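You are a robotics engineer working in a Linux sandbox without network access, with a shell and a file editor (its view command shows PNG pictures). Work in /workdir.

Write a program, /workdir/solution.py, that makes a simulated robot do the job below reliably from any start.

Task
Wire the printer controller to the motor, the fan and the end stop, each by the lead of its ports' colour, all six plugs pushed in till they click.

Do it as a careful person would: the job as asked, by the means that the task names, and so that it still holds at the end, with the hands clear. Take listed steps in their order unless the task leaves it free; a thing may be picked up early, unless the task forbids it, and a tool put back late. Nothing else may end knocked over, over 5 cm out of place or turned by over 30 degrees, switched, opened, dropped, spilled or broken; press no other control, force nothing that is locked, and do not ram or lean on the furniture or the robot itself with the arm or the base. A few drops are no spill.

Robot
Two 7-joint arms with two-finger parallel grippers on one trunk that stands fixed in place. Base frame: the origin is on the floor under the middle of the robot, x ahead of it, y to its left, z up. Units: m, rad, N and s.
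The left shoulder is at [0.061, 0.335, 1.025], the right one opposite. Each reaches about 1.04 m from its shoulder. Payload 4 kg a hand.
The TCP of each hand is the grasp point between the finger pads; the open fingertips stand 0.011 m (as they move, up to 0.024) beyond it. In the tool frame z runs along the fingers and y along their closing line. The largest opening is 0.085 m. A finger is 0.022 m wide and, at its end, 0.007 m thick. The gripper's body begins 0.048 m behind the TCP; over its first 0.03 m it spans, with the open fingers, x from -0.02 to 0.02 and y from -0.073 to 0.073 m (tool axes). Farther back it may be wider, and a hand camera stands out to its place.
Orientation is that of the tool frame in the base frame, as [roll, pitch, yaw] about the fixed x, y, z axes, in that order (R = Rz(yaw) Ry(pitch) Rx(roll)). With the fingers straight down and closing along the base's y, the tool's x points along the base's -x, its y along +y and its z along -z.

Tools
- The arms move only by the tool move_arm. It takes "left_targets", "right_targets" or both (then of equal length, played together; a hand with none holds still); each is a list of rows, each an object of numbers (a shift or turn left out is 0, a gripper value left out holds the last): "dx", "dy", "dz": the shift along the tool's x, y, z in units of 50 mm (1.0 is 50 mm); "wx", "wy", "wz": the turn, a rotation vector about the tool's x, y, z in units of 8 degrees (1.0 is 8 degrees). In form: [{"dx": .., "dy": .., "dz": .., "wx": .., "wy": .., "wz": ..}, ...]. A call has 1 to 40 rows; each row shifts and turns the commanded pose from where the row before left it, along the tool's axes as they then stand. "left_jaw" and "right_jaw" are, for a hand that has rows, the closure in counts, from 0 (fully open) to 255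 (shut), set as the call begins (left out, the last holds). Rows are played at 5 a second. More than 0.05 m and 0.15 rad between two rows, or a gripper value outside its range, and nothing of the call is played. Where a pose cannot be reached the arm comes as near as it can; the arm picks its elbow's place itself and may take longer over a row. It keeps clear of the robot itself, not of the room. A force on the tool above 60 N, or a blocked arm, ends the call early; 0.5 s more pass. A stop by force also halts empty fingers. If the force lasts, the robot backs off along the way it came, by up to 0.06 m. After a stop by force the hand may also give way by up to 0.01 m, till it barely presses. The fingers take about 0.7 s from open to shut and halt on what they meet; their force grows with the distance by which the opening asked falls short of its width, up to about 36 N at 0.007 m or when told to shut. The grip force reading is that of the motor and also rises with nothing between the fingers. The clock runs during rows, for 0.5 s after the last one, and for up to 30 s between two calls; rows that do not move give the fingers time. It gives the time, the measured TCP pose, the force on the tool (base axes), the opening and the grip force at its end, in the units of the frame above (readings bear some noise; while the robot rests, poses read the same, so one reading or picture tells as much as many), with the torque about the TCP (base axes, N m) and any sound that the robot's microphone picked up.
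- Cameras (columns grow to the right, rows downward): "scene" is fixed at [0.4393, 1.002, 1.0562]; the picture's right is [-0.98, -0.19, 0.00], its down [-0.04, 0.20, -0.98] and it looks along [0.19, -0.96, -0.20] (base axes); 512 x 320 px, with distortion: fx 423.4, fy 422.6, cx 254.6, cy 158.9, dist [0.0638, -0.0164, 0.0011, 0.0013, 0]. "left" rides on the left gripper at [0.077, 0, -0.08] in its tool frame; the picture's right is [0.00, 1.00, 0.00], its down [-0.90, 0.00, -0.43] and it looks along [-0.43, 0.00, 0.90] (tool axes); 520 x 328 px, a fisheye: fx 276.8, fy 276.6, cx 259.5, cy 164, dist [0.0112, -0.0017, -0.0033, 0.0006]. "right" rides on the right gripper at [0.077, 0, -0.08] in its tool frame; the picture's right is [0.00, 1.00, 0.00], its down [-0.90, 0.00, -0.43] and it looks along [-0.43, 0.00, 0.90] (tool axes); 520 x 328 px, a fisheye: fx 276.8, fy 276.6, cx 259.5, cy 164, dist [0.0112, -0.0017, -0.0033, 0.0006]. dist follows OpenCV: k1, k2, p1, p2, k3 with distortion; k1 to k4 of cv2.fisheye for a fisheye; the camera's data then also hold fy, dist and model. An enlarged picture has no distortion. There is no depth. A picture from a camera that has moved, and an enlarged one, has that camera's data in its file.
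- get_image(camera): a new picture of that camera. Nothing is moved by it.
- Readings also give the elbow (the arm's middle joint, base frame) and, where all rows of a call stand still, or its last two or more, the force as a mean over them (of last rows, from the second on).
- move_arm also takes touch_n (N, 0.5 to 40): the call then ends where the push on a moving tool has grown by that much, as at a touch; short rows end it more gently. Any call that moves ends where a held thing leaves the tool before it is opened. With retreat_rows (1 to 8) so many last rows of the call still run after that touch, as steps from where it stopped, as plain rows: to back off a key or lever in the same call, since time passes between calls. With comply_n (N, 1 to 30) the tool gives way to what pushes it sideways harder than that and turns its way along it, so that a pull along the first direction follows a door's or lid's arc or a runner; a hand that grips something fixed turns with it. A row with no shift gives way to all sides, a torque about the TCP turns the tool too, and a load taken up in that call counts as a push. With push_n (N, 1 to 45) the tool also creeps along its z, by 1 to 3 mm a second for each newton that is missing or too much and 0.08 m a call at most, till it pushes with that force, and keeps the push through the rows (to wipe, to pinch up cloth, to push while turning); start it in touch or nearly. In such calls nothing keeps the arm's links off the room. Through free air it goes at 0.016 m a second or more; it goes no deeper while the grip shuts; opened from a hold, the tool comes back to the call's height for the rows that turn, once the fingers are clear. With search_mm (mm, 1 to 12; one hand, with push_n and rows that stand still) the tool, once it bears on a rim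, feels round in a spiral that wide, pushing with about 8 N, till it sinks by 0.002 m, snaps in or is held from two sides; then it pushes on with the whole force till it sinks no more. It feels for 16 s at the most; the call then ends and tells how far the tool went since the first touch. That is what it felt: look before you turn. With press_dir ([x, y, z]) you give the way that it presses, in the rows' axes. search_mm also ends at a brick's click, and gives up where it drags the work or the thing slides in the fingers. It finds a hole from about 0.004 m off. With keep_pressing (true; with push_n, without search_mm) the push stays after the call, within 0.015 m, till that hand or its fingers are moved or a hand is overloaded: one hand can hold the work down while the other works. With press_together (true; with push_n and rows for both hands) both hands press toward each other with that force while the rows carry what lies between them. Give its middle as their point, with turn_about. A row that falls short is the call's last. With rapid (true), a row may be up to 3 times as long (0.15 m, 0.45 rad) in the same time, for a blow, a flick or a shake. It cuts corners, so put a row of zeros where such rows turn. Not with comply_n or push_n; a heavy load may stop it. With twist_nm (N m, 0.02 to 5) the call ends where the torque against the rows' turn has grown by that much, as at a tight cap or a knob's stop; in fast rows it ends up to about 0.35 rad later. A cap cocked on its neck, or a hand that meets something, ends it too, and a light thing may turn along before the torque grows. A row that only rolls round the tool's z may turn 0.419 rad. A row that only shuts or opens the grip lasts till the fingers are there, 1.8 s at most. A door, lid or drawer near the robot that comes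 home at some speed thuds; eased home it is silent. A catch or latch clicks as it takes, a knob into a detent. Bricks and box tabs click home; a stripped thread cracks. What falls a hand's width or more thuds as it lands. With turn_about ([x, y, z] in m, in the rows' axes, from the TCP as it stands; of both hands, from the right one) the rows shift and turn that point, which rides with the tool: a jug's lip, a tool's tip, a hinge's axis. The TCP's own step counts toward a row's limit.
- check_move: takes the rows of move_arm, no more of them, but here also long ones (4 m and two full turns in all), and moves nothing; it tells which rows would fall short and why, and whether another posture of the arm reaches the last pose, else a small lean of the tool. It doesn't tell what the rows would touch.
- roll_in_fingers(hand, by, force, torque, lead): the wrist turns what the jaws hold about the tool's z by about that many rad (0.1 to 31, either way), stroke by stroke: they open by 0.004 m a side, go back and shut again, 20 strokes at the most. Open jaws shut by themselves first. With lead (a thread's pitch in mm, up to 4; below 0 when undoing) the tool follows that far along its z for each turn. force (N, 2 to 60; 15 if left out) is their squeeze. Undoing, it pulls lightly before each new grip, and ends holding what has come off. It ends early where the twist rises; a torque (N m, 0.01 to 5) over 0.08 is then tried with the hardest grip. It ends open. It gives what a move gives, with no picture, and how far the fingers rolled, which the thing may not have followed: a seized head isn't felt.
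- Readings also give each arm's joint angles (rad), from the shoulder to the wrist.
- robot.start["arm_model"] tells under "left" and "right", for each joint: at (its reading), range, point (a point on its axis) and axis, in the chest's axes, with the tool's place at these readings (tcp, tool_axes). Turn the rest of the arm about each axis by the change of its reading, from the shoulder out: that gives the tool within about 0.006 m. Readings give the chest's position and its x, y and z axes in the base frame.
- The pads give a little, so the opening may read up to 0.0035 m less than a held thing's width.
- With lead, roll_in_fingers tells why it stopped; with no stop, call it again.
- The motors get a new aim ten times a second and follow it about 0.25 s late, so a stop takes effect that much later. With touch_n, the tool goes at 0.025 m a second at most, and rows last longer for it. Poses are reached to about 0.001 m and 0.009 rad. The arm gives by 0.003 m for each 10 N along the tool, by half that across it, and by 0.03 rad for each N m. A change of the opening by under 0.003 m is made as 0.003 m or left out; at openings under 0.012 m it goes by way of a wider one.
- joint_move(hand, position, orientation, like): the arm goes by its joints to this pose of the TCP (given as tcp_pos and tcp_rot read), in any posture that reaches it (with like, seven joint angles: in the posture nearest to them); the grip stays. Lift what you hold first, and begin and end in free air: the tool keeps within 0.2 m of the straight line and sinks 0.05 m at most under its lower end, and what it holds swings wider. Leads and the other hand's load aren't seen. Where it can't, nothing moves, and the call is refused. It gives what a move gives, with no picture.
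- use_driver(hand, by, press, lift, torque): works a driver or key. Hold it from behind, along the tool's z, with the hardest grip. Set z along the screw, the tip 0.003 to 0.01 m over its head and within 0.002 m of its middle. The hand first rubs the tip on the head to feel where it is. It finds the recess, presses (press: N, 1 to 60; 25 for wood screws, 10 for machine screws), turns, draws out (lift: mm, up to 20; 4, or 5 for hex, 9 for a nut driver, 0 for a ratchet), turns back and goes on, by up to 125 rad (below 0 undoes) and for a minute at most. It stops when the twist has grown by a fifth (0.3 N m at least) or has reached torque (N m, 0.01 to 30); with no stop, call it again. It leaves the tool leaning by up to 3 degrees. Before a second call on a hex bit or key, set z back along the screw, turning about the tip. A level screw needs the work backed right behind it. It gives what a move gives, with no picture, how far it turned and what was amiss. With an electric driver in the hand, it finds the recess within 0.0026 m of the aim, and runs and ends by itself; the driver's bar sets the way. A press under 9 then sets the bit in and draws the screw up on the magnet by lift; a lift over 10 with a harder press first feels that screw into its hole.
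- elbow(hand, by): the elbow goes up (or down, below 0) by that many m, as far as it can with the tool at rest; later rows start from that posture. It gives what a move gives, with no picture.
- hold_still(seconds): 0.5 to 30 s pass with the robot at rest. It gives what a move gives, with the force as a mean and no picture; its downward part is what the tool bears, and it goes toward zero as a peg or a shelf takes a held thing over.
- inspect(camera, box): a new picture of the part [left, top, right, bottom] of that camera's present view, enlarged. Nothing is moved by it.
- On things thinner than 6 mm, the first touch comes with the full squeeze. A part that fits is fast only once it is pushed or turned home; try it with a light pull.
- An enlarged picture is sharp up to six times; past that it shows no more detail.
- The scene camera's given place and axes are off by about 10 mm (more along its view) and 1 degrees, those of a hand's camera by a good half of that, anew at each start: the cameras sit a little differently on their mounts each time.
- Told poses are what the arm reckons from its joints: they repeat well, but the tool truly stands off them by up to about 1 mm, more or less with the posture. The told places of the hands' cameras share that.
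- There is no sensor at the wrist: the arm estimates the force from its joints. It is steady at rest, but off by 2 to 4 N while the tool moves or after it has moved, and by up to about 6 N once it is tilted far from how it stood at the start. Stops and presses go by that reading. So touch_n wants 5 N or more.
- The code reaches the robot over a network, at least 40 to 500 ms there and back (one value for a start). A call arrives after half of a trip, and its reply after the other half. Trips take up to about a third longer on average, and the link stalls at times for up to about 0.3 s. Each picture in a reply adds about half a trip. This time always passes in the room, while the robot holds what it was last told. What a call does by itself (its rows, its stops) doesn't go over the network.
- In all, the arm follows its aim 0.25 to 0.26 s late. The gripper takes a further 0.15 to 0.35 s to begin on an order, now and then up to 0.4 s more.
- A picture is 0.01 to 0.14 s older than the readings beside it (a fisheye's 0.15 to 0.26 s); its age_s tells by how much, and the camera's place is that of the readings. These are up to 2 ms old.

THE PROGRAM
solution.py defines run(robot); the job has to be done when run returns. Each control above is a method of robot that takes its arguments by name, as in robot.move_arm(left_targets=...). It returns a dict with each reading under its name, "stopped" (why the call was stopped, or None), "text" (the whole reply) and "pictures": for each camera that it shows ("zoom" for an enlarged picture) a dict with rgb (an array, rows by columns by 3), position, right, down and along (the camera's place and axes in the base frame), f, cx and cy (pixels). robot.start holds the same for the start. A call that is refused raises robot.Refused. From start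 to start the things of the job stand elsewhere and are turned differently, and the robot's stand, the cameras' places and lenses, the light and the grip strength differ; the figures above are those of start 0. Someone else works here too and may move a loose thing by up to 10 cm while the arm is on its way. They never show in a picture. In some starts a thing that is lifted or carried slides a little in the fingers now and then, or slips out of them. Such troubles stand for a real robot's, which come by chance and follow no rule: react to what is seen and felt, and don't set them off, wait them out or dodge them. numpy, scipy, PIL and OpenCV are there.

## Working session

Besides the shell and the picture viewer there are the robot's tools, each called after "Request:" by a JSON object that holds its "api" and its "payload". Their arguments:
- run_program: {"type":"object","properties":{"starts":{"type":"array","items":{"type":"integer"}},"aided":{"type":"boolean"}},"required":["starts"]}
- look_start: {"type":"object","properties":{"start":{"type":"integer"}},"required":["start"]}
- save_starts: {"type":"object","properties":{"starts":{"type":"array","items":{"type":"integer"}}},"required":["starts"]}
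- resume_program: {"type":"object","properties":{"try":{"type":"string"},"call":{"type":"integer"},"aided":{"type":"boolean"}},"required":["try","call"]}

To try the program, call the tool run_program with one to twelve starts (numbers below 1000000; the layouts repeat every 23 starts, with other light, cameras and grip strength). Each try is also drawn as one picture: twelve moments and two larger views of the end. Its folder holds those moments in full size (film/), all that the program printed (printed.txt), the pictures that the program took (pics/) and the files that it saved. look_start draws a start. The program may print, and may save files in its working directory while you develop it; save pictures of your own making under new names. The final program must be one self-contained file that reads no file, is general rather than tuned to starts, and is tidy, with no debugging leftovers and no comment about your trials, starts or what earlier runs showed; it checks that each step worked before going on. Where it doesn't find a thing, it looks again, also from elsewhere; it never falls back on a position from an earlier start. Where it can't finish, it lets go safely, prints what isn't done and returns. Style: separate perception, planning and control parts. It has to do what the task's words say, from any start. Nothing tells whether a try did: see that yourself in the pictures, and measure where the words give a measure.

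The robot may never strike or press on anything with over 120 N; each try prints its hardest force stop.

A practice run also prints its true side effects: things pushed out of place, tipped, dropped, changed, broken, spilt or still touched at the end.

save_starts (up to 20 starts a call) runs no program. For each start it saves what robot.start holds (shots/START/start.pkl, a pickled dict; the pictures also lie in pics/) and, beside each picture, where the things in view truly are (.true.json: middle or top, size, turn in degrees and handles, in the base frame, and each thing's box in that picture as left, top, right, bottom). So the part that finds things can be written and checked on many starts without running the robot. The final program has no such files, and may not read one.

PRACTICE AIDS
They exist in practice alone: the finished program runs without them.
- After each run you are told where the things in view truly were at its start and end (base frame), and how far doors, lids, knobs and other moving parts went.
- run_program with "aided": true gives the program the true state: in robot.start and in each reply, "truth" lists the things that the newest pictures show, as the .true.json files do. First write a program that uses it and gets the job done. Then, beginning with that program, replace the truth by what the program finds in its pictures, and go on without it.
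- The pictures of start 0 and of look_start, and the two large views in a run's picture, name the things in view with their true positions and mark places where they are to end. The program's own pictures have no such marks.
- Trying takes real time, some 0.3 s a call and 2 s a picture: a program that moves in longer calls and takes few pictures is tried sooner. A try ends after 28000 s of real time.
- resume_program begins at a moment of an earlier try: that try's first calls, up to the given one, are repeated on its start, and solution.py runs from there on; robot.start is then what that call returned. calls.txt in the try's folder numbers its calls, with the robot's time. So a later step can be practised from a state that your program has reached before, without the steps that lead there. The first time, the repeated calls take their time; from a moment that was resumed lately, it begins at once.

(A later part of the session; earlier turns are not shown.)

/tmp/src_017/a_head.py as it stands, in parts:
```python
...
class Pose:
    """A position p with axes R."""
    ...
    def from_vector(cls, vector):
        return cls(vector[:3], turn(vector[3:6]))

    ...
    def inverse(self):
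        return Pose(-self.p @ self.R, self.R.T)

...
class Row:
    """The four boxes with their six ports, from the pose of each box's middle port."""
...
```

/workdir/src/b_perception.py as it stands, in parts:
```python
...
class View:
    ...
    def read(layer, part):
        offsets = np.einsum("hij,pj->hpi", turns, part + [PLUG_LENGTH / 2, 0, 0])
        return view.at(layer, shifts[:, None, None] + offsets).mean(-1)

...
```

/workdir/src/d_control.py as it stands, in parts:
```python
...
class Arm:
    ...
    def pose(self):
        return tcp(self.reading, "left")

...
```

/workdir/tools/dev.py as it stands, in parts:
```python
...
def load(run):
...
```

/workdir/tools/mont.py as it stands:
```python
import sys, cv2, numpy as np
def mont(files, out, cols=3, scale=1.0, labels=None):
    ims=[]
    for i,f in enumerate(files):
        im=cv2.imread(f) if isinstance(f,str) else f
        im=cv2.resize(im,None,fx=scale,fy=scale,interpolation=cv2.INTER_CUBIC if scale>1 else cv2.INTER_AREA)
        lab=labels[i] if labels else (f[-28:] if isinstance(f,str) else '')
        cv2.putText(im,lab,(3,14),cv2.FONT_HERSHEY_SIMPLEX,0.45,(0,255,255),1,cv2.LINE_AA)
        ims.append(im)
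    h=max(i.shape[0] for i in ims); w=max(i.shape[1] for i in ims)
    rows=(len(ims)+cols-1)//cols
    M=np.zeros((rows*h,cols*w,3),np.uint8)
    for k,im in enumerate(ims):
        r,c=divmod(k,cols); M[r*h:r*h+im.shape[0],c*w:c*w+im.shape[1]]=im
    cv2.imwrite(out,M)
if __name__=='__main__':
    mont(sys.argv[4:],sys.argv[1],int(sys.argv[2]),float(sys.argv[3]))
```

Request:
{"api": "run_program", "payload": {"starts": [29,35,38,39,41,42,43,44,45,25,27,49]}}

```text
start 29: the program ran to its end; ended at 558 s after 221 calls; force stops 0; side effects: none; picture: runs/018_start29/film.png
truly, at the start (base frame, m): blue lead middle [0.491, 0.263, 0.742]; blue plug middle [0.561, 0.344, 0.745], turned -69.0 degrees; blue plug middle [0.597, 0.25, 0.746], turned -69.0 degrees; red lead middle [0.622, 0.231, 0.743]; red plug middle [0.702, 0.263, 0.745], turned -78.0 degrees; red plug middle [0.722, 0.165, 0.745], turned -79.0 degrees; yellow lead middle [0.62, 0.076, 0.743]; yellow plug middle [0.716, 0.13, 0.745], turned -91.0 degrees; yellow plug middle [0.714, 0.02, 0.745], turned -91.0 degrees; red stepper driver middle [0.638, -0.05, 0.751], turned -94.0 degrees; two way terminal block middle [0.558, -0.2, 0.75], turned -82.0 degrees; purple stepper driver middle [0.638, -0.105, 0.751], turned -78.0 degrees; four way terminal block middle [0.558, -0.26, 0.75], turned -96.0 degrees; purple stepper driver middle [0.698, -0.05, 0.751], turned -99.0 degrees; purple stepper driver middle [0.698, -0.105, 0.751], turned -84.0 degrees
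truly, at the end (base frame, m): blue lead middle [0.644, 0.385, 0.758]; blue plug middle [0.737, 0.44, 0.774], turned -90.0 degrees; blue plug middle [0.736, 0.33, 0.774], turned -90.0 degrees; red lead middle [0.653, 0.236, 0.757]; red plug middle [0.736, 0.28, 0.774], turned -90.0 degrees; red plug middle [0.736, 0.14, 0.774], turned -90.0 degrees; yellow lead middle [0.647, 0.147, 0.757]; yellow plug middle [0.737, 0.23, 0.774], turned -90.0 degrees; yellow plug middle [0.736, 0.065, 0.774], turned -90.0 degrees; red stepper driver middle [0.638, -0.05, 0.751], turned -94.0 degrees; finned heat sink middle [0.558, -0.335, 0.748], turned -85.0 degrees; purple stepper driver middle [0.698, -0.05, 0.751], turned -99.0 degrees; four way terminal block middle [0.558, -0.26, 0.75], turned -96.0 degrees
Done: all six plugs clicked and are seen to be home.

start 35: the program ran to its end; ended at 705 s after 289 calls; force stops 0; side effects: none; picture: runs/018_start35/film.png
truly, at the start (base frame, m): blue lead middle [0.603, 0.35, 0.744]; blue plug middle [0.644, 0.448, 0.746], turned -54.0 degrees; blue plug middle [0.717, 0.358, 0.745], turned -60.0 degrees; red lead middle [0.594, 0.344, 0.743]; red plug middle [0.686, 0.397, 0.745], turned -87.0 degrees; red plug middle [0.691, 0.298, 0.745], turned -86.0 degrees; yellow lead middle [0.624, 0.066, 0.743]; yellow plug middle [0.703, 0.142, 0.745], turned -76.0 degrees; yellow plug middle [0.73, 0.036, 0.745], turned -76.0 degrees; two way terminal block middle [0.558, -0.2, 0.75], turned -82.0 degrees; red stepper driver middle [0.638, -0.05, 0.751], turned -94.0 degrees; purple stepper driver middle [0.638, -0.105, 0.751], turned -78.0 degrees; four way terminal block middle [0.558, -0.26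, 0.75], turned -96.0 degrees
truly, at the end (base frame, m): blue lead middle [0.653, 0.362, 0.759]; blue plug middle [0.737, 0.44, 0.774], turned -89.0 degrees; blue plug middle [0.737, 0.33, 0.774], turned -90.0 degrees; red lead middle [0.653, 0.225, 0.763]; red plug middle [0.736, 0.28, 0.774], turned -90.0 degrees; red plug middle [0.736, 0.14, 0.774], turned -90.0 degrees; yellow lead middle [0.646, 0.147, 0.761]; yellow plug middle [0.736, 0.229, 0.773], turned -89.0 degrees; yellow plug middle [0.736, 0.065, 0.774], turned -90.0 degrees; red stepper driver middle [0.638, -0.05, 0.751], turned -94.0 degrees; finned heat sink middle [0.558, -0.335, 0.748], turned -85.0 degrees; four way terminal block middle [0.558, -0.26, 0.75], turned -96.0 degrees; purple stepper driver middle [0.698, -0.05, 0.751], turned -99.0 degrees
Setback: the yellow plug slid too far in the fingers.
Done: all six plugs clicked and are seen to be home.

start 38: the program ran to its end; ended at 548 s after 227 calls; force stops 0; side effects: none; picture: runs/018_start38/film.png
truly, at the start (base frame, m): blue lead middle [0.531, 0.35, 0.744]; blue plug middle [0.637, 0.369, 0.745], turned -107.0 degrees; blue plug middle [0.606, 0.273, 0.746], turned -108.0 degrees; red lead middle [0.568, 0.274, 0.743]; red plug middle [0.662, 0.325, 0.745], turned -89.0 degrees; red plug middle [0.663, 0.225, 0.745], turned -89.0 degrees; yellow lead middle [0.611, 0.108, 0.743]; yellow plug middle [0.713, 0.149, 0.745], turned -98.0 degrees; yellow plug middle [0.697, 0.04, 0.745], turned -98.0 degrees; two way terminal block middle [0.558, -0.2, 0.75], turned -82.0 degrees; red stepper driver middle [0.638, -0.05, 0.751], turned -94.0 degrees; purple stepper driver middle [0.638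, -0.105, 0.751], turned -78.0 degrees; four way terminal block middle [0.558, -0.26, 0.75], turned -96.0 degrees; purple stepper driver middle [0.698, -0.05, 0.751], turned -99.0 degrees
truly, at the end (base frame, m): blue lead middle [0.644, 0.386, 0.757]; blue plug middle [0.736, 0.44, 0.774], turned -90.0 degrees; blue plug middle [0.736, 0.33, 0.774], turned -90.0 degrees; red lead middle [0.646, 0.21, 0.758]; red plug middle [0.736, 0.28, 0.774], turned -90.0 degrees; red plug middle [0.736, 0.14, 0.774], turned -90.0 degrees; yellow lead middle [0.647, 0.147, 0.757]; yellow plug middle [0.735, 0.23, 0.774], turned -90.0 degrees; yellow plug middle [0.736, 0.065, 0.774], turned -90.0 degrees; red stepper driver middle [0.638, -0.05, 0.751], turned -94.0 degrees; finned heat sink middle [0.558, -0.335, 0.748], turned -85.0 degrees; four way terminal block middle [0.558, -0.26, 0.75], turned -96.0 degrees; purple stepper driver middle [0.698, -0.05, 0.751], turned -99.0 degrees
Setback: the red lead did not come up freely.
Done: all six plugs clicked and are seen to be home.

start 39: the program ran to its end; ended at 626 s after 272 calls; force stops 0; side effects: none; picture: runs/018_start39/film.png
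truly, at the start (base frame, m): blue lead middle [0.42, 0.075, 0.743]; blue plug middle [0.435, 0.181, 0.745], turned -36.0 degrees; blue plug middle [0.516, 0.122, 0.745], turned -36.0 degrees; red lead middle [0.671, 0.053, 0.743]; red plug middle [0.611, 0.136, 0.745], turned 12.0 degrees; red plug middle [0.709, 0.158, 0.745], turned 12.0 degrees; yellow lead middle [0.832, 0.027, 0.743]; yellow plug middle [0.732, 0.073, 0.745], turned 35.0 degrees; yellow plug middle [0.822, 0.137, 0.745], turned 35.0 degrees
truly, at the end (base frame, m): blue lead middle [0.515, 0.144, 0.757]; blue plug middle [0.46, 0.236, 0.774], turned 0.0 degrees; blue plug middle [0.57, 0.236, 0.773], turned 0.0 degrees; red lead middle [0.683, 0.146, 0.757]; red plug middle [0.62, 0.236, 0.774], turned 0.0 degrees; red plug middle [0.76, 0.236, 0.774], turned 0.0 degrees; yellow lead middle [0.756, 0.147, 0.758]; yellow plug middle [0.67, 0.236, 0.774], turned 0.0 degrees; yellow plug middle [0.835, 0.236, 0.774], turned 0.0 degrees; red stepper driver middle [0.95, 0.138, 0.751], turned -4.0 degrees
Setback: the yellow plug did not stay between the fingers.
Done: all six plugs clicked and are seen to be home.

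start 41: the program ran to its end; ended at 661 s after 294 calls; force stops 0; side effects: none; picture: runs/018_start41/film.png
truly, at the start (base frame, m): blue lead middle [0.482, 0.041, 0.744]; blue plug middle [0.41, 0.119, 0.745], turned 18.0 degrees; blue plug middle [0.496, 0.143, 0.745], turned 19.0 degrees; red lead middle [0.588, 0.066, 0.743]; red plug middle [0.557, 0.168, 0.745], turned -11.0 degrees; red plug middle [0.654, 0.151, 0.745], turned -11.0 degrees; yellow lead middle [0.736, 0.116, 0.743]; yellow plug middle [0.748, 0.226, 0.745], turned -36.0 degrees; yellow plug middle [0.836, 0.16, 0.745], turned -36.0 degrees
truly, at the end (base frame, m): blue lead middle [0.546, 0.157, 0.769]; blue plug middle [0.46, 0.236, 0.774], turned 1.0 degrees; blue plug middle [0.57, 0.235, 0.773], turned 1.0 degrees; red lead middle [0.69, 0.146, 0.757]; red plug middle [0.62, 0.236, 0.774], turned 1.0 degrees; red plug middle [0.76, 0.236, 0.773], turned 0.0 degrees; yellow lead middle [0.754, 0.147, 0.757]; yellow plug middle [0.67, 0.236, 0.774], turned 0.0 degrees; yellow plug middle [0.835, 0.236, 0.774], turned 0.0 degrees; red stepper driver middle [0.95, 0.138, 0.751], turned -4.0 degrees; purple stepper driver middle [0.95, 0.198, 0.751], turned -9.0 degrees
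Setback: the red plug slid too far in the fingers.
Done: all six plugs clicked and are seen to be home.

start 42: the program ran to its end; ended at 559 s after 270 calls; force stops 0; side effects: none; picture: runs/018_start42/film.png
truly, at the start (base frame, m): blue lead middle [0.465, 0.209, 0.743]; blue plug middle [0.392, 0.288, 0.745], turned 15.0 degrees; blue plug middle [0.489, 0.313, 0.745], turned 15.0 degrees; red lead middle [0.697, 0.248, 0.743]; red plug middle [0.627, 0.329, 0.745], turned 13.0 degrees; red plug middle [0.724, 0.351, 0.745], turned 13.0 degrees; yellow lead middle [0.807, 0.158, 0.743]; yellow plug middle [0.721, 0.227, 0.746], turned 21.0 degrees; yellow plug middle [0.823, 0.267, 0.745], turned 21.0 degrees
truly, at the end (base frame, m): blue lead middle [0.515, 0.244, 0.758]; blue plug middle [0.46, 0.336, 0.773], turned 0.0 degrees; blue plug middle [0.57, 0.336, 0.774], turned 0.0 degrees; red lead middle [0.69, 0.246, 0.757]; red plug middle [0.62, 0.336, 0.774], turned 0.0 degrees; red plug middle [0.76, 0.336, 0.774], turned -1.0 degrees; yellow lead middle [0.753, 0.246, 0.76]; yellow plug middle [0.67, 0.336, 0.774], turned 0.0 degrees; yellow plug middle [0.835, 0.336, 0.774], turned 0.0 degrees; red stepper driver middle [0.95, 0.238, 0.751], turned -4.0 degrees; purple stepper driver middle [0.95, 0.298, 0.751], turned -9.0 degrees
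Setback: the yellow plug did not stay between the fingers.
Done: all six plugs clicked and are seen to be home.

start 43: the program ran to its end; ended at 461 s after 206 calls; force stops 0; side effects: none; picture: runs/018_start43/film.png
truly, at the start (base frame, m): blue lead middle [0.615, 0.424, 0.743]; blue plug middle [0.71, 0.474, 0.745], turned -90.0 degrees; blue plug middle [0.709, 0.374, 0.745], turned -90.0 degrees; red lead middle [0.563, 0.364, 0.744]; red plug middle [0.66, 0.409, 0.745], turned -93.0 degrees; red plug middle [0.654, 0.309, 0.745], turned -93.0 degrees; yellow lead middle [0.578, 0.0, 0.743]; yellow plug middle [0.626, 0.099, 0.745], turned -56.0 degrees; yellow plug middle [0.687, 0.007, 0.745], turned -56.0 degrees; finned heat sink middle [0.558, -0.335, 0.748], turned -85.0 degrees; four way terminal block middle [0.558, -0.26, 0.75], turned -96.0 degrees; two way terminal block middle [0.558, -0.2, 0.75], turned -82.0 degrees
truly, at the end (base frame, m): blue lead middle [0.644, 0.383, 0.757]; blue plug middle [0.736, 0.439, 0.774], turned -88.0 degrees; blue plug middle [0.737, 0.33, 0.774], turned -90.0 degrees; red lead middle [0.646, 0.21, 0.757]; red plug middle [0.737, 0.28, 0.774], turned -90.0 degrees; red plug middle [0.736, 0.14, 0.773], turned -90.0 degrees; yellow lead middle [0.647, 0.147, 0.758]; yellow plug middle [0.737, 0.229, 0.774], turned -89.0 degrees; yellow plug middle [0.736, 0.065, 0.774], turned -90.0 degrees; red stepper driver middle [0.638, -0.05, 0.751], turned -94.0 degrees; finned heat sink middle [0.558, -0.335, 0.748], turned -85.0 degrees; four way terminal block middle [0.558, -0.26, 0.75], turned -96.0 degrees; purple stepper driver middle [0.698, -0.05, 0.751], turned -99.0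 degrees
Done: all six plugs clicked and are seen to be home.

start 44: the program ran to its end; ended at 672 s after 292 calls; force stops 0; side effects: none; picture: runs/018_start44/film.png
truly, at the start (base frame, m): blue lead middle [0.442, 0.169, 0.743]; blue plug middle [0.408, 0.27, 0.745], turned -9.0 degrees; blue plug middle [0.506, 0.254, 0.745], turned -9.0 degrees; red lead middle [0.682, 0.12, 0.743]; red plug middle [0.592, 0.178, 0.745], turned 29.0 degrees; red plug middle [0.679, 0.227, 0.745], turned 29.0 degrees; yellow lead middle [0.822, 0.1, 0.743]; yellow plug middle [0.772, 0.198, 0.745], turned -3.0 degrees; yellow plug middle [0.882, 0.192, 0.745], turned -3.0 degrees
truly, at the end (base frame, m): blue lead middle [0.514, 0.144, 0.758]; blue plug middle [0.46, 0.236, 0.774], turned 0.0 degrees; blue plug middle [0.57, 0.236, 0.774], turned 0.0 degrees; red lead middle [0.69, 0.146, 0.757]; red plug middle [0.62, 0.236, 0.774], turned 0.0 degrees; red plug middle [0.76, 0.236, 0.774], turned 0.0 degrees; yellow lead middle [0.755, 0.147, 0.76]; yellow plug middle [0.67, 0.236, 0.774], turned 0.0 degrees; yellow plug middle [0.835, 0.236, 0.774], turned -1.0 degrees; red stepper driver middle [0.95, 0.138, 0.751], turned -4.0 degrees
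Done: all six plugs clicked and are seen to be home.

start 45: the program ran to its end; ended at 602 s after 281 calls; force stops 0; side effects: none; picture: runs/018_start45/film.png
truly, at the start (base frame, m): blue lead middle [0.401, 0.189, 0.743]; blue plug middle [0.401, 0.296, 0.745], turned -28.0 degrees; blue plug middle [0.489, 0.248, 0.745], turned -28.0 degrees; red lead middle [0.597, 0.162, 0.743]; red plug middle [0.536, 0.25, 0.745], turned 7.0 degrees; red plug middle [0.636, 0.262, 0.745], turned 7.0 degrees; yellow lead middle [0.793, 0.103, 0.743]; yellow plug middle [0.747, 0.203, 0.745], turned -5.0 degrees; yellow plug middle [0.856, 0.193, 0.745], turned -5.0 degrees
truly, at the end (base frame, m): blue lead middle [0.517, 0.195, 0.758]; blue plug middle [0.46, 0.286, 0.774], turned 0.0 degrees; blue plug middle [0.571, 0.285, 0.775], turned 3.0 degrees; red lead middle [0.69, 0.196, 0.758]; red plug middle [0.62, 0.286, 0.774], turned 0.0 degrees; red plug middle [0.76, 0.286, 0.774], turned 0.0 degrees; yellow lead middle [0.752, 0.197, 0.757]; yellow plug middle [0.67, 0.286, 0.774], turned 0.0 degrees; yellow plug middle [0.835, 0.286, 0.774], turned -2.0 degrees; red stepper driver middle [0.95, 0.188, 0.751], turned -4.0 degrees; purple stepper driver middle [0.95, 0.248, 0.751], turned -9.0 degrees
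Setback: the red lead did not come up freely.
Done: all six plugs clicked and are seen to be home.

start 25: the program ran to its end; ended at 491 s after 221 calls; force stops 0; side effects: none; picture: runs/018_start25/film.png
truly, at the start (base frame, m): blue lead middle [0.622, 0.479, 0.743]; blue plug middle [0.722, 0.517, 0.745], turned -98.0 degrees; blue plug middle [0.709, 0.417, 0.745], turned -98.0 degrees; red lead middle [0.602, 0.312, 0.743]; red plug middle [0.702, 0.35, 0.745], turned -97.0 degrees; red plug middle [0.69, 0.251, 0.745], turned -97.0 degrees; yellow lead middle [0.566, 0.082, 0.743]; yellow plug middle [0.673, 0.107, 0.745], turned -107.0 degrees; yellow plug middle [0.641, 0.002, 0.745], turned -107.0 degrees; two way terminal block middle [0.558, -0.2, 0.75], turned -82.0 degrees; red stepper driver middle [0.638, -0.05, 0.751], turned -94.0 degrees; purple stepper driver middle [0.638, -0.105, 0.751], turned -78.0 degrees; four way terminal block middle [0.558, -0.26, 0.75], turned -96.0 degrees
truly, at the end (base frame, m): blue lead middle [0.644, 0.388, 0.758]; blue plug middle [0.737, 0.44, 0.774], turned -90.0 degrees; blue plug middle [0.734, 0.33, 0.775], turned -91.0 degrees; red lead middle [0.646, 0.21, 0.757]; red plug middle [0.737, 0.28, 0.774], turned -90.0 degrees; red plug middle [0.736, 0.14, 0.774], turned -90.0 degrees; yellow lead middle [0.647, 0.147, 0.759]; yellow plug middle [0.737, 0.229, 0.774], turned -90.0 degrees; yellow plug middle [0.736, 0.065, 0.774], turned -90.0 degrees; red stepper driver middle [0.638, -0.05, 0.751], turned -94.0 degrees; finned heat sink middle [0.558, -0.335, 0.748], turned -85.0 degrees; four way terminal block middle [0.558, -0.26, 0.75], turned -96.0 degrees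; purple stepper driver middle [0.698, -0.05, 0.751], turned -99.0 degrees
Setback: the red lead did not come up freely.
Done: all six plugs clicked and are seen to be home.

start 27: the program ran to its end; ended at 617 s after 264 calls; force stops 0; side effects: none; picture: runs/018_start27/film.png
truly, at the start (base frame, m): blue lead middle [0.567, 0.452, 0.743]; blue plug middle [0.673, 0.446, 0.745], turned -121.0 degrees; blue plug middle [0.622, 0.361, 0.745], turned -121.0 degrees; red lead middle [0.586, 0.278, 0.744]; red plug middle [0.683, 0.323, 0.745], turned -93.0 degrees; red plug middle [0.677, 0.223, 0.746], turned -93.0 degrees; yellow lead middle [0.638, 0.172, 0.743]; yellow plug middle [0.682, 0.273, 0.745], turned -54.0 degrees; yellow plug middle [0.747, 0.184, 0.745], turned -54.0 degrees; red stepper driver middle [0.638, -0.05, 0.751], turned -94.0 degrees; two way terminal block middle [0.558, -0.2, 0.75], turned -82.0 degrees; purple stepper driver middle [0.638, -0.105, 0.751], turned -78.0 degrees; four way terminal block middle [0.558, -0.26, 0.75], turned -96.0 degrees; purple stepper driver middle [0.698, -0.05, 0.751], turned -99.0 degrees; purple stepper driver middle [0.698, -0.105, 0.751], turned -84.0 degrees
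truly, at the end (base frame, m): blue lead middle [0.646, 0.385, 0.755]; blue plug middle [0.737, 0.44, 0.774], turned -90.0 degrees; blue plug middle [0.736, 0.33, 0.773], turned -90.0 degrees; red lead middle [0.646, 0.209, 0.758]; red plug middle [0.737, 0.28, 0.774], turned -89.0 degrees; red plug middle [0.736, 0.14, 0.774], turned -90.0 degrees; yellow lead middle [0.647, 0.151, 0.756]; yellow plug middle [0.737, 0.23, 0.774], turned -90.0 degrees; yellow plug middle [0.736, 0.065, 0.773], turned -90.0 degrees; red stepper driver middle [0.638, -0.05, 0.751], turned -94.0 degrees; finned heat sink middle [0.558, -0.335, 0.748], turned -85.0 degrees; four way terminal block middle [0.558, -0.26, 0.75], turned -96.0 degrees
Setback: the plug did not click into the motor's blue port.
Done: all six plugs clicked and are seen to be home.

start 49: the program ran to its end; ended at 557 s after 256 calls; force stops 0; side effects: none; picture: runs/018_start49/film.png
truly, at the start (base frame, m): blue lead middle [0.403, 0.186, 0.744]; blue plug middle [0.403, 0.293, 0.745], turned -29.0 degrees; blue plug middle [0.492, 0.245, 0.746], turned -27.0 degrees; red lead middle [0.494, 0.214, 0.743]; red plug middle [0.487, 0.32, 0.745], turned -24.0 degrees; red plug middle [0.578, 0.279, 0.745], turned -24.0 degrees; yellow lead middle [0.697, 0.143, 0.743]; yellow plug middle [0.651, 0.243, 0.745], turned -5.0 degrees; yellow plug middle [0.76, 0.233, 0.745], turned -5.0 degrees
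truly, at the end (base frame, m): blue lead middle [0.547, 0.256, 0.762]; blue plug middle [0.46, 0.336, 0.774], turned 0.0 degrees; blue plug middle [0.571, 0.336, 0.774], turned 1.0 degrees; red lead middle [0.68, 0.248, 0.757]; red plug middle [0.62, 0.336, 0.774], turned 0.0 degrees; red plug middle [0.76, 0.336, 0.774], turned 0.0 degrees; yellow lead middle [0.753, 0.247, 0.756]; yellow plug middle [0.67, 0.336, 0.774], turned 0.0 degrees; yellow plug middle [0.835, 0.336, 0.774], turned -1.0 degrees; red stepper driver middle [0.95, 0.238, 0.751], turned -4.0 degrees; purple stepper driver middle [0.95, 0.298, 0.751], turned -9.0 degrees
Setback: the fingers came down on something.
Setback: the fingers came down on something.
Done: all six plugs clicked and are seen to be home.
```

```bash
cd /workdir && for s in 25 38 45; do echo == $s; sh tools/brief.sh 018_start$s 190 | grep -v -E 'elbo'; done; cat tools/brief.sh
```

```text
== 25
> pick( (red <[700.48 251.05 744.98] [-0. -0. -6.9]> s=0.96) (back 16.5 lean 12 roll 0 gap 5.0 h 1) cost 0.00 stretch 0.562
#54 t120 T21 <[726. 140.6 795.1] [ 179.9 11.6 -179.7]> F [-2.5, 1.3, 3.0] o 12.7 heard: snap STOP
> pick( (yellow <[651.5 -0.17 744.98] [ -0. -0. -16.7]> s=0.93) (back 16.5 lean 12 roll 0 gap 5.0 h 1) cost 0.00 stretch 0.596
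#80 t176 T21 <[725.9 65.5 794.6] [-179.9 11.5 -180. ]> F [-1.6, 1.3, -1.2] o 15.6 heard: snap STOP
> pick( (blue <[719.42 417.3 744.98] [ 0. -0. -7.2]> s=0.90) (back 16.5 lean 12 roll 0 gap 5.0 h 1) cost 0.00 stretch 0.585
#106 t233 T21 <[724.9 330.7 795.6] [-179.9 11.7 -179.8]> F [1.3, 1.5, -3.2] o 18.0 heard: snap STOP
> pick( (blue <[727.64 508.9 744.98] [-0. -0. 24.7]> s=0.88) (back 14.0 lean 18 roll 0 gap 5.0 h 1) cost 0.22 stretch 0.578
#133 t297 move 15 {'touch_n': 29.606537657576553} <[726.1 440.4 795.9] [ 179.7 17.7 -179.8]> F [11.0, 2.2, -4.2] o 18.0 heard: snap STOP
> pick( (red <[709.12 341.49 744.98] [ 0. -0. 37.3]> s=0.79) (back 19.0 lean 25 roll 0 gap 5.0 h 1) cost 2.01 stretch 0.529
< look_in_hand (red <[-17.35 -0.14 34.51] [180. -25.1 180. ]> s=0.64)
! lift Setback('the red lead did not come up freely')
! pick Setback('the red lead did not come up freely')
= free_spot() -> <[707.41 293.6 744.98] [0. 0. 0.]> 0.4s
= free_spot() -> <[707.43 253.6 744.98] [0. 0. 0.]> 1.1s
= locate_in_port(V162 fan/red ) -> (red <[747.44 141.33 773.37] [-0.3 1.1 0.1]> s=0.94) 0.2s
> pick( (red <[707. 256.29 744.98] [ 0. -0. 10.1]> s=0.97) (back 16.5 lean 12 roll 0 gap 5.0 h 1) cost 0.00 stretch 0.572
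#184 t411 T21 <[726.5 280.6 795.1] [ 180. 11.4 -179.9]> F [-2.0, -0.2, -0.7] o 12.7 heard: snap STOP
> pick( (yellow <[684.44 105.19 744.98] [ 0. -0. -27.3]> s=0.93) (back 16.5 lean 12 roll 0 gap 5.0 h 1) cost 0.00 stretch 0.581
#210 t470 T21 <[727.2 230.5 795.5] [179.7 10.8 180. ]> F [-0.7, 2.7, -0.2] o 15.6 heard: snap STOP
= locate_in_port(V214 controller/blue ) -> (blue <[745.56 331.57 773.47] [ 0.5 3.2 -1.6]> s=0.83) 0.2s
= locate_in_port(V214 controller/red ) -> (red <[747.48 281.2 773.58] [-0.3 0.5 0.3]> s=0.97) 0.1s
= locate_in_port(V218 fan/red ) -> (red <[747.43 141.38 773.36] [-0.3 1.1 -0.1]> s=0.94) 0.1s
Done: all six plugs clicked and are seen to be home.
== 38
> pick( (blue <[647.21 364.14 744.85] [ 0. -0. -17.4]> s=0.89) (back 16.5 lean 12 roll 0 gap 5.0 h 1) cost 0.01 stretch 0.511
#54 t132 T21 <[727.7 439.5 795.7] [-179.7 11.5 -179.9]> F [-4.0, 1.6, -0.4] o 18.0 heard: snap STOP
> pick( (yellow <[708.13 36.72 744.85] [-0. -0. -8.5]> s=0.99) (back 16.5 lean 12 roll 0 gap 5.0 h 1) cost 0.00 stretch 0.631
#80 t192 T21 <[727.2 64. 795. ] [180. 11.5 180. ]> F [-2.3, 0.3, -0.9] o 15.6 heard: snap STOP
> pick( (blue <[620.01 267.79 744.85] [ 0. 0. -51.5]> s=0.92) (back 16.5 lean 12 roll 0 gap 5.0 h 1) cost 0.00 stretch 0.509
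#104 t252 T21 <[727.5 329.4 794.7] [-180. 11.6 -179.9]> F [-2.4, 1.0, 1.1] o 18.0 heard: snap STOP
> pick( (red <[672.66 324.25 746.23] [ 2.3 -0.2 0.6]> s=0.79) (back 16.5 lean 12 roll 0 gap 5.0 h 1) cost 0.44 stretch 0.529
! lift Setback('the red lead did not come up freely')
! pick Setback('the red lead did not come up freely')
> pick( (red <[673.84 223.92 744.85] [-0. -0. 0.4]> s=0.99) (back 16.5 lean 12 roll 0 gap 5.0 h 1) cost 0.00 stretch 0.541
#149 t359 T21 <[727.2 139.3 795. ] [-179.9 11.6 -180. ]> F [-3.1, 0.9, -0.3] o 12.9 heard: snap STOP
> pick( (red <[667.18 325.05 744.85] [ 0. -0. 42.3]> s=0.64) (back 19.0 lean 12 roll 0 gap 5.0 h 1) cost 0.57 stretch 0.548
#173 t421 T21 <[727.1 279.3 795. ] [179.8 11.3 179.9]> F [-1.4, 0.8, 0.2] o 12.9 heard: snap STOP
> tug( (yellow <[723.86 145.54 744.85] [ 0. -0. -10.4]> s=0.60) )
= free_spot() -> <[707.9 161.37 744.85] [ 0. 0. -0.1]> 0.2s
= tug_shift() -> [-30. -20. 0.] 0.0s
> pick( (yellow <[689.53 175.69 744.85] [ 0. -0. 14.7]> s=0.93) (back 16.5 lean 12 roll 0 gap 5.0 h 1) cost 0.00 stretch 0.576
#216 t524 T21 <[725.3 229.2 794.9] [179.9 11.4 179.7]> F [3.2, -0.5, -0.7] o 15.6 heard: snap STOP
= locate_in_port(V220 controller/red ) -> (red <[748.01 278.76 773.26] [0. 0.6 0.1]> s=0.97) 0.2s
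= locate_in_port(V224 fan/red ) -> (red <[747.55 138.71 773.11] [ 0.1 1. -0.6]> s=0.93) 0.1s
= locate_in_port(V226 end stop/yellow ) -> (yellow <[747.63 63.8 773.45] [ 0.6 0.9 -0.1]> s=0.94) 0.1s
Done: all six plugs clicked and are seen to be home.
== 45
> pick( (yellow <[856.64 205.72 747.34] [-0. -0. 84.8]> s=0.98) (back 16.5 lean 0 roll -17 gap 2.5 h 0) cost 3.81 stretch 0.712
> regrip( )
= free_spot() -> <[777.16 258.45 747.34] [ 0. 0. 69.9]> 0.2s
= free_spot() -> <[697.16 258.58 747.34] [ 0. 0. 89.9]> 0.4s
#64 t136 T21 <[669.5 277.6 796.5] [-179.5 14. -89.9]> F [-1.8, -12.5, -1.0] o 15.5 heard: snap
> transfer( controller/yellow <[669.68 298.18 775.92] [ 0. 0. 89.9]> end stop/yellow )
#73 t157 T40 <[660.7 252.4 790.1] [-145.5 9.8 -83.4]> F [-2.1, 1.6, 0.4] o 18.8 heard: pop
> push_home( end stop/yellow feel=True)
#92 t207 move 5 {'push_n': 22, 'search_mm': 4, 'press_dir': [-0.98, 0.0, 0.21]} <[824.9 278.9 790.5] [-148.6 8. -85.9]> F [-3.7, -0.1, -0.6] o 18.8 the left tool went since the first touch: 
> pick( (red <[633.87 274.49 747.34] [ 0. -0. 96.7]> s=0.96) (back 16.5 lean 12 roll 0 gap 5.0 h 1) cost 0.00 stretch 0.602
#119 t261 move 15 {'touch_n': 14.994211349337576} <[619.8 279. 797.9] [-180. 10.6 -90.7]> F [-1.4, 0.9, 1.4] o 13.2 heard: snap STOP
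> transfer( controller/red <[619.68 298.26 775.92] [ 0. 0. 89.9]> fan/red )
#127 t280 T40 <[610.6 252.2 789.5] [-145.3 9.9 -83. ]> F [-3.0, 1.5, 0.0] o 16.8 heard: pop
#136 t307 move 15 {'touch_n': 17.092111446057487} <[749.8 278.2 789. ] [-145.6 9.4 -83.8]> F [-4.9, -23.8, -1.9] o 16.8 heard: snap
> pick( (blue <[406.09 306.88 747.34] [ 0. -0. 62.]> s=0.95) (back 16.5 lean 12 roll 0 gap 5.0 h 1) cost 0.00 stretch 0.325
#166 t370 move 15 {'touch_n': 35.59873462300261} <[459.7 278. 797.6] [179.7 10.9 -90.4]> F [-0.3, -19.4, -0.2] o 18.1 heard: snap
> pick( (blue <[495.68 264.7 747.34] [ -0. -0. 115.]> s=0.92) (back 16.5 lean 12 roll 0 gap 5.0 h 1) cost 0.00 stretch 0.495
#191 t421 T21 <[569.6 278.9 798.1] [-179.9 10.8 -90.8]> F [-0.7, -15.2, 2.2] o 18.1 heard: snap
> pick( (red <[560.18 253.03 747.34] [ -0. -0. 128.3]> s=0.79) (back 16.5 lean 18 roll 0 gap 5.0 h 1) cost 2.50 stretch 0.600
< look_in_hand (red <[-16.56 0.19 29.3 ] [-180. -18.2 -180. ]> s=0.51)
! lift Setback('the red lead did not come up freely')
! pick Setback('the red lead did not come up freely')
= free_spot() -> <[607.14 248.73 747.34] [ 0. 0. 89.9]> 0.2s
= free_spot() -> <[607.14 248.73 747.34] [ 0. 0. 89.9]> 0.5s
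= locate_in_port(V219 fan/red ) -> (red <[759.8 298.86 776.16] [-0.5 0.7 90.2]> s=0.95) 0.2s
> pick( (red <[604.48 248.75 747.34] [ -0. -0. 117.9]> s=0.97) (back 16.5 lean 12 roll 0 gap 5.0 h 1) cost 0.00 stretch 0.607
#242 t523 move 15 {'touch_n': 17.09819388710822} <[619.7 278. 797.8] [-179.9 11. -90.4]> F [-2.4, -29.7, 0.3] o 13.2 heard: snap
> pick( (yellow <[729.6 261.88 747.34] [-0. -0. 89.1]> s=1.00) (back 16.5 lean 12 roll 0 gap 5.0 h 1) cost 0.00 stretch 0.687
#269 t580 T21 <[669.9 277.3 797.2] [179.8 11.3 -90.6]> F [-1.3, -12.4, 0.8] o 15.5 heard: snap
= locate_in_port(V274 controller/blue ) -> (blue <[570.15 298.07 775.83] [ 1.1 2.3 91.8]> s=0.93) 0.1s
= locate_in_port(V274 controller/red ) -> (red <[619.78 298.55 775.97] [-0.1 0.4 90.1]> s=0.95) 0.1s
= locate_in_port(V278 fan/red ) -> (red <[760.02 298.67 776.16] [-0.4 0.7 89.8]> s=0.95) 0.1s
Done: all six plugs clicked and are seen to be home.
# usage: brief.sh run  -- one line per decision
grep -E '> pick|> regrip|leant|elbo|! |> transfer|> tug|tug_shift|free_spot|heard|REFUSED|< look_in_hand.*s=0\.[0-6]|> push_home.*True|locate_in_port.*s=0|Error' runs/$1*/out.txt | grep -v -E '! (wire|pick|insert|transfer|lay_down|tug) .*(came down|hand was stopped|slip|not seen|slid)' | sed -E 's/ q \[[^]]*\]( e \[[^]]*\])?//; s/^ +//; s/Plug\(/(/g; s/ +/ /g; s/Grip\(Style//; s/74[56]\.[0-9]+ ?\] \[ ?-?0\. -?0\.//g; s/stopped in row.*/STOP/; s/\) stretch.*//; s/(stretch [0-9.]+).*/\1/; s/move [0-9]+ \{.touch_n.: ([0-9]+)\}/T\1/' | cut -c1-${2:-170}
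tail -1 runs/$1*/printed.txt
```

```bash
cd /workdir && cat > tools/around.sh <<'EOF'
# usage: around.sh run pattern before after
grep -B$3 -A$4 -m1 -E "$2" runs/$1*/out.txt | grep -v -E 'find_plugs' | sed -E 's/ q \[[^]]*\]( e \[[^]]*\])?//; s/ +/ /g; s/stopped in row ([0-9]+).*/STOP \1/' | cut -c1-${5:-170}
EOF
for s in 25 38 45; do echo == $s; sh tools/around.sh 018_start$s '! lift' 22 8 | grep -E '#|!|> pick'; done
cat > tools/homes.py <<'EOF'
exec(open('/workdir/tools/dev.py').read())
import re
for d in sorted(sum([glob.glob(f'/workdir/runs/{r}*') for r in sys.argv[1:]],[])):
    L=pickle.load(open(d+'/log.pkl','rb')); r=L[-1]['row']
    if not r: continue
    row=Row({k:Pose.from_vector(v) for k,v in r[0].items()}); out={}
    for m in re.finditer(r'locate_in_port\(V\d+ ([a-z ]+)/(\w+) \) -> Plug\(\w+ <(.*?)> s=(\S{4})',open(d+'/out.txt').read()):
        n=[float(x) for x in re.findall(r'-?\d+\.?\d*',m.group(3))]
        port=[p for p in row.ports if p.box==m.group(1) and p.colour==m.group(2)][0]
        out[str(port)]=f"{port.pose.inverse()(np.array(n[:3])/1000)[0]*1000:5.1f}({n[4]:4.1f},{m.group(4)})"
    print(os.path.basename(d).ljust(13),*[out.get(str(p),'-') for p in row.ports])
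EOF
python3 tools/homes.py 016 017 018
```

```text
== 25
 #141 inspect [190, 45, 311, 173]
 #142 t318 move 17 {'left_jaw': 0} <[717.8 248.9 870.9] [ 145.2 1.7 -176.8]> F [-0.1, 2.6, -1.3] o 85.2
 #143 inspect [203, 44, 322, 177]
 #144 t321 move 11 {'left_jaw': 0} <[731.5 334.9 875.5] [179.7 -4.1 180. ]> F [0.5, 3.2, -0.8] o 85.2
 #145 inspect [182, 35, 327, 182]
 > pick( Plug(red <[709.12 341.49 744.98] [ 0. -0. 37.3]> s=0.79) Grip(Style(back 19.0 lean 25 roll 0 gap 5.0 h 1) cost 2.01 stretch 0.529 <[685.87 323.8 766.88] [ 180. 2
 #146 t329 move 14 {'left_jaw': 186} <[672.3 313.4 803.5] [-179.7 25.1 -142.7]> F [-0.8, 1.6, -0.6] o 23.5
 #147 t332 move 10 {'touch_n': 8} <[680. 318.8 783. ] [ 179.7 24.9 -142.9]> F [-0.7, 1.3, 0.8] o 23.5
 #148 t333 move 4 {'touch_n': 8} <[682.2 321.1 777.7] [-179.7 25.1 -142.7]> F [0.5, 0.9, 1.0] o 23.5
 #149 t335 move 6 {'touch_n': 6} <[686.4 324.1 769. ] [ 179.9 25.1 -142.6]> F [-0.5, -0.5, 4.1] o 23.5
 #150 t338 move 6 {'left_jaw': 255} <[684.7 326.4 768.9] [ 179.5 25.1 -142.5]> F [-2.8, 2.0, 5.4] o 12.7
 #151 inspect [221, 172, 309, 260]
 #152 t340 move 5 {'touch_n': 12} <[671.5 311.4 795.2] [-179.8 25.6 -142.5]> F [0.2, 1.1, -0.9] o 13.2 STOP 3
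 ! lift Setback('the red lead did not come up freely')
 ! pick Setback('the red lead did not come up freely')
 #153 t346 move 12 {'touch_n': 10} <[676.8 294.3 814.1] [179.9 25.3 179.9]> F [0.5, 0.4, 1.0] o 12.7
 #154 get_image 
 #155 t351 move 11 {'touch_n': 10} <[677.1 253.7 788.5] [180. 25. 180.]> F [-0.1, 1.3, 0.5] o 12.7
== 38
 #109 t265 move 11 {'left_jaw': 0} <[655.4 404.3 865. ] [-145.5 9.7 177.1]> F [-1.1, 0.2, -0.8] o 84.7
 #110 inspect [189, 56, 298, 179]
 #111 t268 elbo 0 {'hand': 'left', 'by': -0.059533708635172156} <[655.2 404.3 864.3] [-145.5 9.6 177.1]> F [-1.5, 3.3, -3.2] o 84.7
 #112 t272 move 17 {'left_jaw': 0} <[685.2 239.3 862.6] [ 144.9 -3.7 -177.1]> F [1.1, -0.3, 1.2] o 84.7
 #113 inspect [217, 51, 314, 174]
 #114 t276 move 11 {'left_jaw': 0} <[685. 321.4 888.1] [-180. -5.2 179.6]> F [0.2, 1.5, -0.5] o 84.7
 #115 inspect [206, 54, 306, 169]
 > pick( Plug(red <[672.66 324.25 746.23] [ 2.3 -0.2 0.6]> s=0.79) Grip(Style(back 16.5 lean 12 roll 0 gap 5.0 h 1) cost 0.44 stretch 0.529 <[651.71 323.21 766.87] [ 177.
 #116 t281 move 8 {'left_jaw': 186} <[643. 321.4 805.8] [ 177.7 12.3 -179.7]> F [-0.3, 0.5, -0.2] o 22.8
 #117 t284 move 10 {'touch_n': 8} <[647.4 322.7 784.6] [ 177.7 12.3 -179.7]> F [-1.2, 1.4, -0.7] o 22.8
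 #118 t286 move 5 {'touch_n': 8} <[649.4 322.2 778.2] [177.7 12.3 179.8]> F [-0.5, 0.2, -0.4] o 22.8
 #119 t288 move 6 {'touch_n': 6} <[651.6 323.6 767.1] [ 177.6 11.9 -180. ]> F [-1.4, 0.7, -1.4] o 22.8
 #120 t290 move 6 {'left_jaw': 255} <[651.7 323.6 767.2] [ 177.6 11.9 -180. ]> F [-1.3, 0.6, -1.4] o 13.3
 #121 t293 move 5 {'touch_n': 12} <[631.8 321.4 807.3] [ 177.6 12. -180. ]> F [0.2, -0.3, -1.7] o 0.0 STOP 3
 ! lift Setback('the red lead did not come up freely')
 ! pick Setback('the red lead did not come up freely')
 #122 t296 move 6 {'left_jaw': 225} <[631.7 321.4 807. ] [ 177.6 11.9 -180. ]> F [0.3, -0.3, -1.7] o 9.9
 #123 t298 move 6 <[623.1 319.8 846.7] [ 177.6 11.9 -180. ]> F [0.6, 0.4, -0.9] o 9.9
 #124 t301 move 9 {'left_jaw': 0} <[750. 278.1 888.1] [-180. 0.2 -180. ]> F [-0.3, 1.0, -0.4] o 85.3
 #125 inspect [213, 69, 301, 157]
== 45
 #198 inspect [187, 42, 329, 181]
 #199 t437 move 9 {'left_jaw': 0} <[559.7 188.5 873. ] [-179.7 29.9 -90. ]> F [-2.9, -1.0, -0.1] o 85.3
 #200 inspect [179, 48, 322, 173]
 #201 t440 move 11 {'left_jaw': 0} <[559.9 269.4 884.1] [-179.9 -4.8 -90. ]> F [-2.0, -1.3, 1.0] o 85.3
 #202 inspect [179, 34, 325, 181]
 > pick( Plug(red <[560.18 253.03 747.34] [ -0. -0. 128.3]> s=0.79) Grip(Style(back 16.5 lean 18 roll 0 gap 5.0 h 1) cost 2.50 stretch 0.600 <[574.77 234.53 769.07] [-180
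 #203 t446 move 12 {'left_jaw': 186} <[582. 225.1 805.8] [179.8 18.2 -51.8]> F [-0.5, -0.1, 1.7] o 23.2
 #204 t449 move 9 {'touch_n': 8} <[578.4 230.1 786.5] [179.8 18.2 -51.8]> F [-1.0, 0.5, 1.5] o 23.2
 #205 t450 move 5 {'touch_n': 8} <[576.8 231.6 780.3] [-179.7 17.7 -51.6]> F [0.1, 1.4, 1.9] o 23.2
 #206 t452 move 6 {'touch_n': 6} <[575.2 234.4 770.2] [179.8 17.7 -51.8]> F [-0.7, 0.1, 5.2] o 23.2
 #207 t454 move 6 {'left_jaw': 255} <[574.8 233.1 770. ] [179.6 18.2 -51.9]> F [-2.4, -1.3, 4.3] o 12.7
 #208 inspect [230, 165, 318, 253]
 #209 t458 move 5 {'touch_n': 12} <[588.2 221.9 805.4] [-179.9 18.6 -51.8]> F [-0.9, -0.4, 0.9] o 13.2 STOP 4
 ! lift Setback('the red lead did not come up freely')
 ! pick Setback('the red lead did not come up freely')
 #210 t462 move 12 {'touch_n': 10} <[606.9 224.4 815.4] [-179.7 18.4 -89.9]> F [-2.3, 1.0, 0.2] o 13.2
 #211 get_image 
 #212 t465 move 7 {'touch_n': 10} <[607.3 223.9 789.5] [179.9 18.1 -90.5]> F [-3.7, 0.3, 0.9] o 13.2
016_start0     -0.2(-0.1,0.85)  -0.2( 0.2,0.95)  -0.0(-0.1,1.00)   0.1(-0.3,1.00)   0.2( 0.9,0.97)   0.0( 0.5,0.98)
016_start13    -0.8(-3.1,1.00)   0.1( 0.5,0.97)   0.4( 0.3,1.00)  -0.2( 0.0,1.00)   0.0( 1.5,0.96)   0.3( 0.5,1.00)
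016_start17    -0.2(-0.4,1.00)  -0.7( 0.4,0.95)   0.1( 0.4,1.00)  -0.4( 0.2,1.00)  -0.2( 1.6,0.91)  -0.8( 0.8,1.00)
016_start5      0.1( 0.0,1.00)  -0.1( 0.5,0.97)   0.2( 0.9,0.98)   0.1( 0.1,1.00)   0.3( 1.8,0.91)  -0.4(-0.1,1.00)
017_start100   -0.2( 0.1,1.00)  -0.3( 0.3,0.97)  -0.2( 0.4,1.00)  -0.3(-0.0,1.00)  -0.2( 1.1,0.91)  -1.0( 0.5,1.00)
017_start125   -0.1( 0.7,1.00)  -0.1( 0.3,0.95)  -0.0(-0.3,0.98)  -0.1(-0.1,1.00)   0.2( 1.0,0.96)  -0.0(-0.6,1.00)
017_start149   -0.0(-0.1,0.92)  -0.2( 0.4,0.97)  -0.1(-0.9,1.00)   0.1(-0.5,1.00)  -0.4( 0.8,0.89)   0.1( 0.6,0.98)
017_start173  -   0.0( 0.9,0.62) - - - -
017_start198   -0.4( 0.3,1.00)  -0.4( 0.4,0.97)  -0.2( 0.1,1.00)  -1.0( 0.8,1.00)  -0.4( 1.0,0.92)  -0.2( 0.7,0.98)
017_start26    -0.1(-0.2,1.00)  -0.7( 0.1,0.97)   0.0( 0.7,0.98)   0.2( 0.1,1.00)  -0.2( 1.4,0.91)  -0.1( 0.3,1.00)
017_start52   - - - - - -
017_start76    -0.3( 0.3,1.00)  -0.4( 0.4,0.97)  -0.3( 0.0,1.00)  -0.2(-0.1,1.00)  -0.4( 1.1,0.94)  -0.6( 1.0,0.96)
018_start25    -1.5( 3.2,0.83)   0.4( 0.5,0.97)   0.7( 0.8,1.00)  -0.4(-0.3,1.00)  -0.1( 1.1,0.94)  -0.1( 1.1,1.00)
018_start27    -0.4(-1.6,1.00)  -0.4( 0.7,0.97)  -0.3(-0.3,1.00)  -0.2(-0.2,1.00)  -0.6( 1.2,0.88)  -0.5( 0.1,0.96)
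018_start29     0.5( 0.3,0.98)   0.4( 0.3,0.97)   0.7( 0.1,1.00)   0.1(-0.3,1.00)  -0.2( 1.0,0.92)  -0.3( 0.8,0.98)
018_start35    -0.2(-0.4,0.96)  -0.7( 0.6,0.97)  -0.3(-1.4,1.00)   0.2(-0.2,1.00)  -0.1( 1.1,0.91)   0.2( 1.0,1.00)
018_start38    -0.2(-0.0,1.00)  -0.2( 0.6,0.97)  -1.5( 0.4,1.00)   0.0( 0.1,1.00)  -1.0( 1.0,0.93)  -0.4( 0.9,0.94)
018_start39    -0.0(-1.3,1.00)  -0.1( 0.3,0.97)   0.1(-0.6,0.98)  -0.3(-0.0,1.00)  -0.1( 1.4,0.91)   0.5( 0.5,1.00)
018_start41    -1.0(-1.1,0.93)  -0.2( 0.1,0.97)  -0.1(-0.1,1.00)  -0.6(-0.1,1.00)  -0.3( 0.4,0.91)   0.3(-0.2,1.00)
018_start42     0.2( 1.2,0.98)   0.1( 0.2,0.97)   0.3( 0.8,1.00)  -0.2(-0.2,1.00)   0.0( 1.3,0.91)   0.3(-0.2,1.00)
018_start43     0.2(-0.4,1.00)   0.1( 0.5,0.97)   0.2( 0.0,0.98)   0.2( 0.1,1.00)  -0.4( 0.9,0.92)  -0.1( 0.7,0.98)
018_start44    -0.0(-0.4,1.00)  -0.2( 0.3,0.97)  -0.1( 0.5,1.00)   0.0(-0.0,1.00)  -0.2( 1.2,0.91)  -0.7( 0.2,1.00)
018_start45    -0.3( 2.3,0.93)   0.3( 0.4,0.95)   0.4( 0.2,1.00)   0.7(-0.1,1.00)   0.0( 0.7,0.95)  -0.2( 0.3,1.00)
018_start49    -0.2( 0.3,0.96)  -0.2( 0.4,0.97)  -0.1(-0.6,1.00)   0.0(-0.0,1.00)  -0.3( 0.7,0.95)  -0.1(-0.3,1.00)
```

```bash
cd /workdir && sh tools/around.sh 018_start38 '#216 ' 4 3; cat > solution.py <<'EOF'
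import numpy as np
from scipy.spatial.transform import Rotation
def run(robot):
    r=robot.start
    def show(n,r): print(n,r['clock'],np.round(np.array(r['left_tcp_pos'])*1000,1),np.degrees(r['left_tcp_rot']).round(1),r['left_force'],r['left_opening'],[l[:200] for l in r['text'].split('\n') if not l.startswith(('right','chest','left_','clock','left joints'))])
    show('start',r)
    R=Rotation.from_euler('xyz',r['left_tcp_rot']).as_matrix()
    for f in (10,18,28):
        r=robot.move_arm(left_targets=[{}]*8,push_n=f,press_dir=(np.array([1,0,0])@R).tolist()); show(f,r)
        r=robot.hold_still(seconds=0.5); show('still',r)
    r=robot.move_arm(left_targets=[{}]*6,left_jaw=170); show('open',r)
    r=robot.move_arm(left_targets=[{'dz':-0.8}]*2); show('up',r)
EOF
```

```text
 #212 t516 move 5 {'touch_n': 12} <[700.9 229.5 794.1] [179.9 11.9 179.7]> F [-0.7, 0.9, -1.6] o 15.6
 #213 t517 move 4 {'touch_n': 8} <[707.2 228.9 793.9] [179.9 11.9 179.7]> F [0.2, -0.1, -0.4] o 15.6
 #214 t519 move 4 {'touch_n': 8} <[711.7 228.8 794.2] [-179.8 11.8 -179.8]> F [-0.6, 1.3, -1.8] o 15.6
 #215 t520 move 4 {'touch_n': 8} <[715.8 229.1 794.5] [-179.8 11.8 179.7]> F [0.0, 0.1, -2.3] o 15.6
 #216 t524 move 21 {'touch_n': 21} <[725.3 229.2 794.9] [179.9 11.4 179.7]> F [3.2, -0.5, -0.7] o 15.6 heard: snap STOP 14
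 < push_home True
 > let_go( )
 #217 t527 move 6 {'left_jaw': 178} <[724.5 229.6 793.9] [179.9 11.4 179.7]> F [0.0, 1.3, -1.1] o 25.2
```

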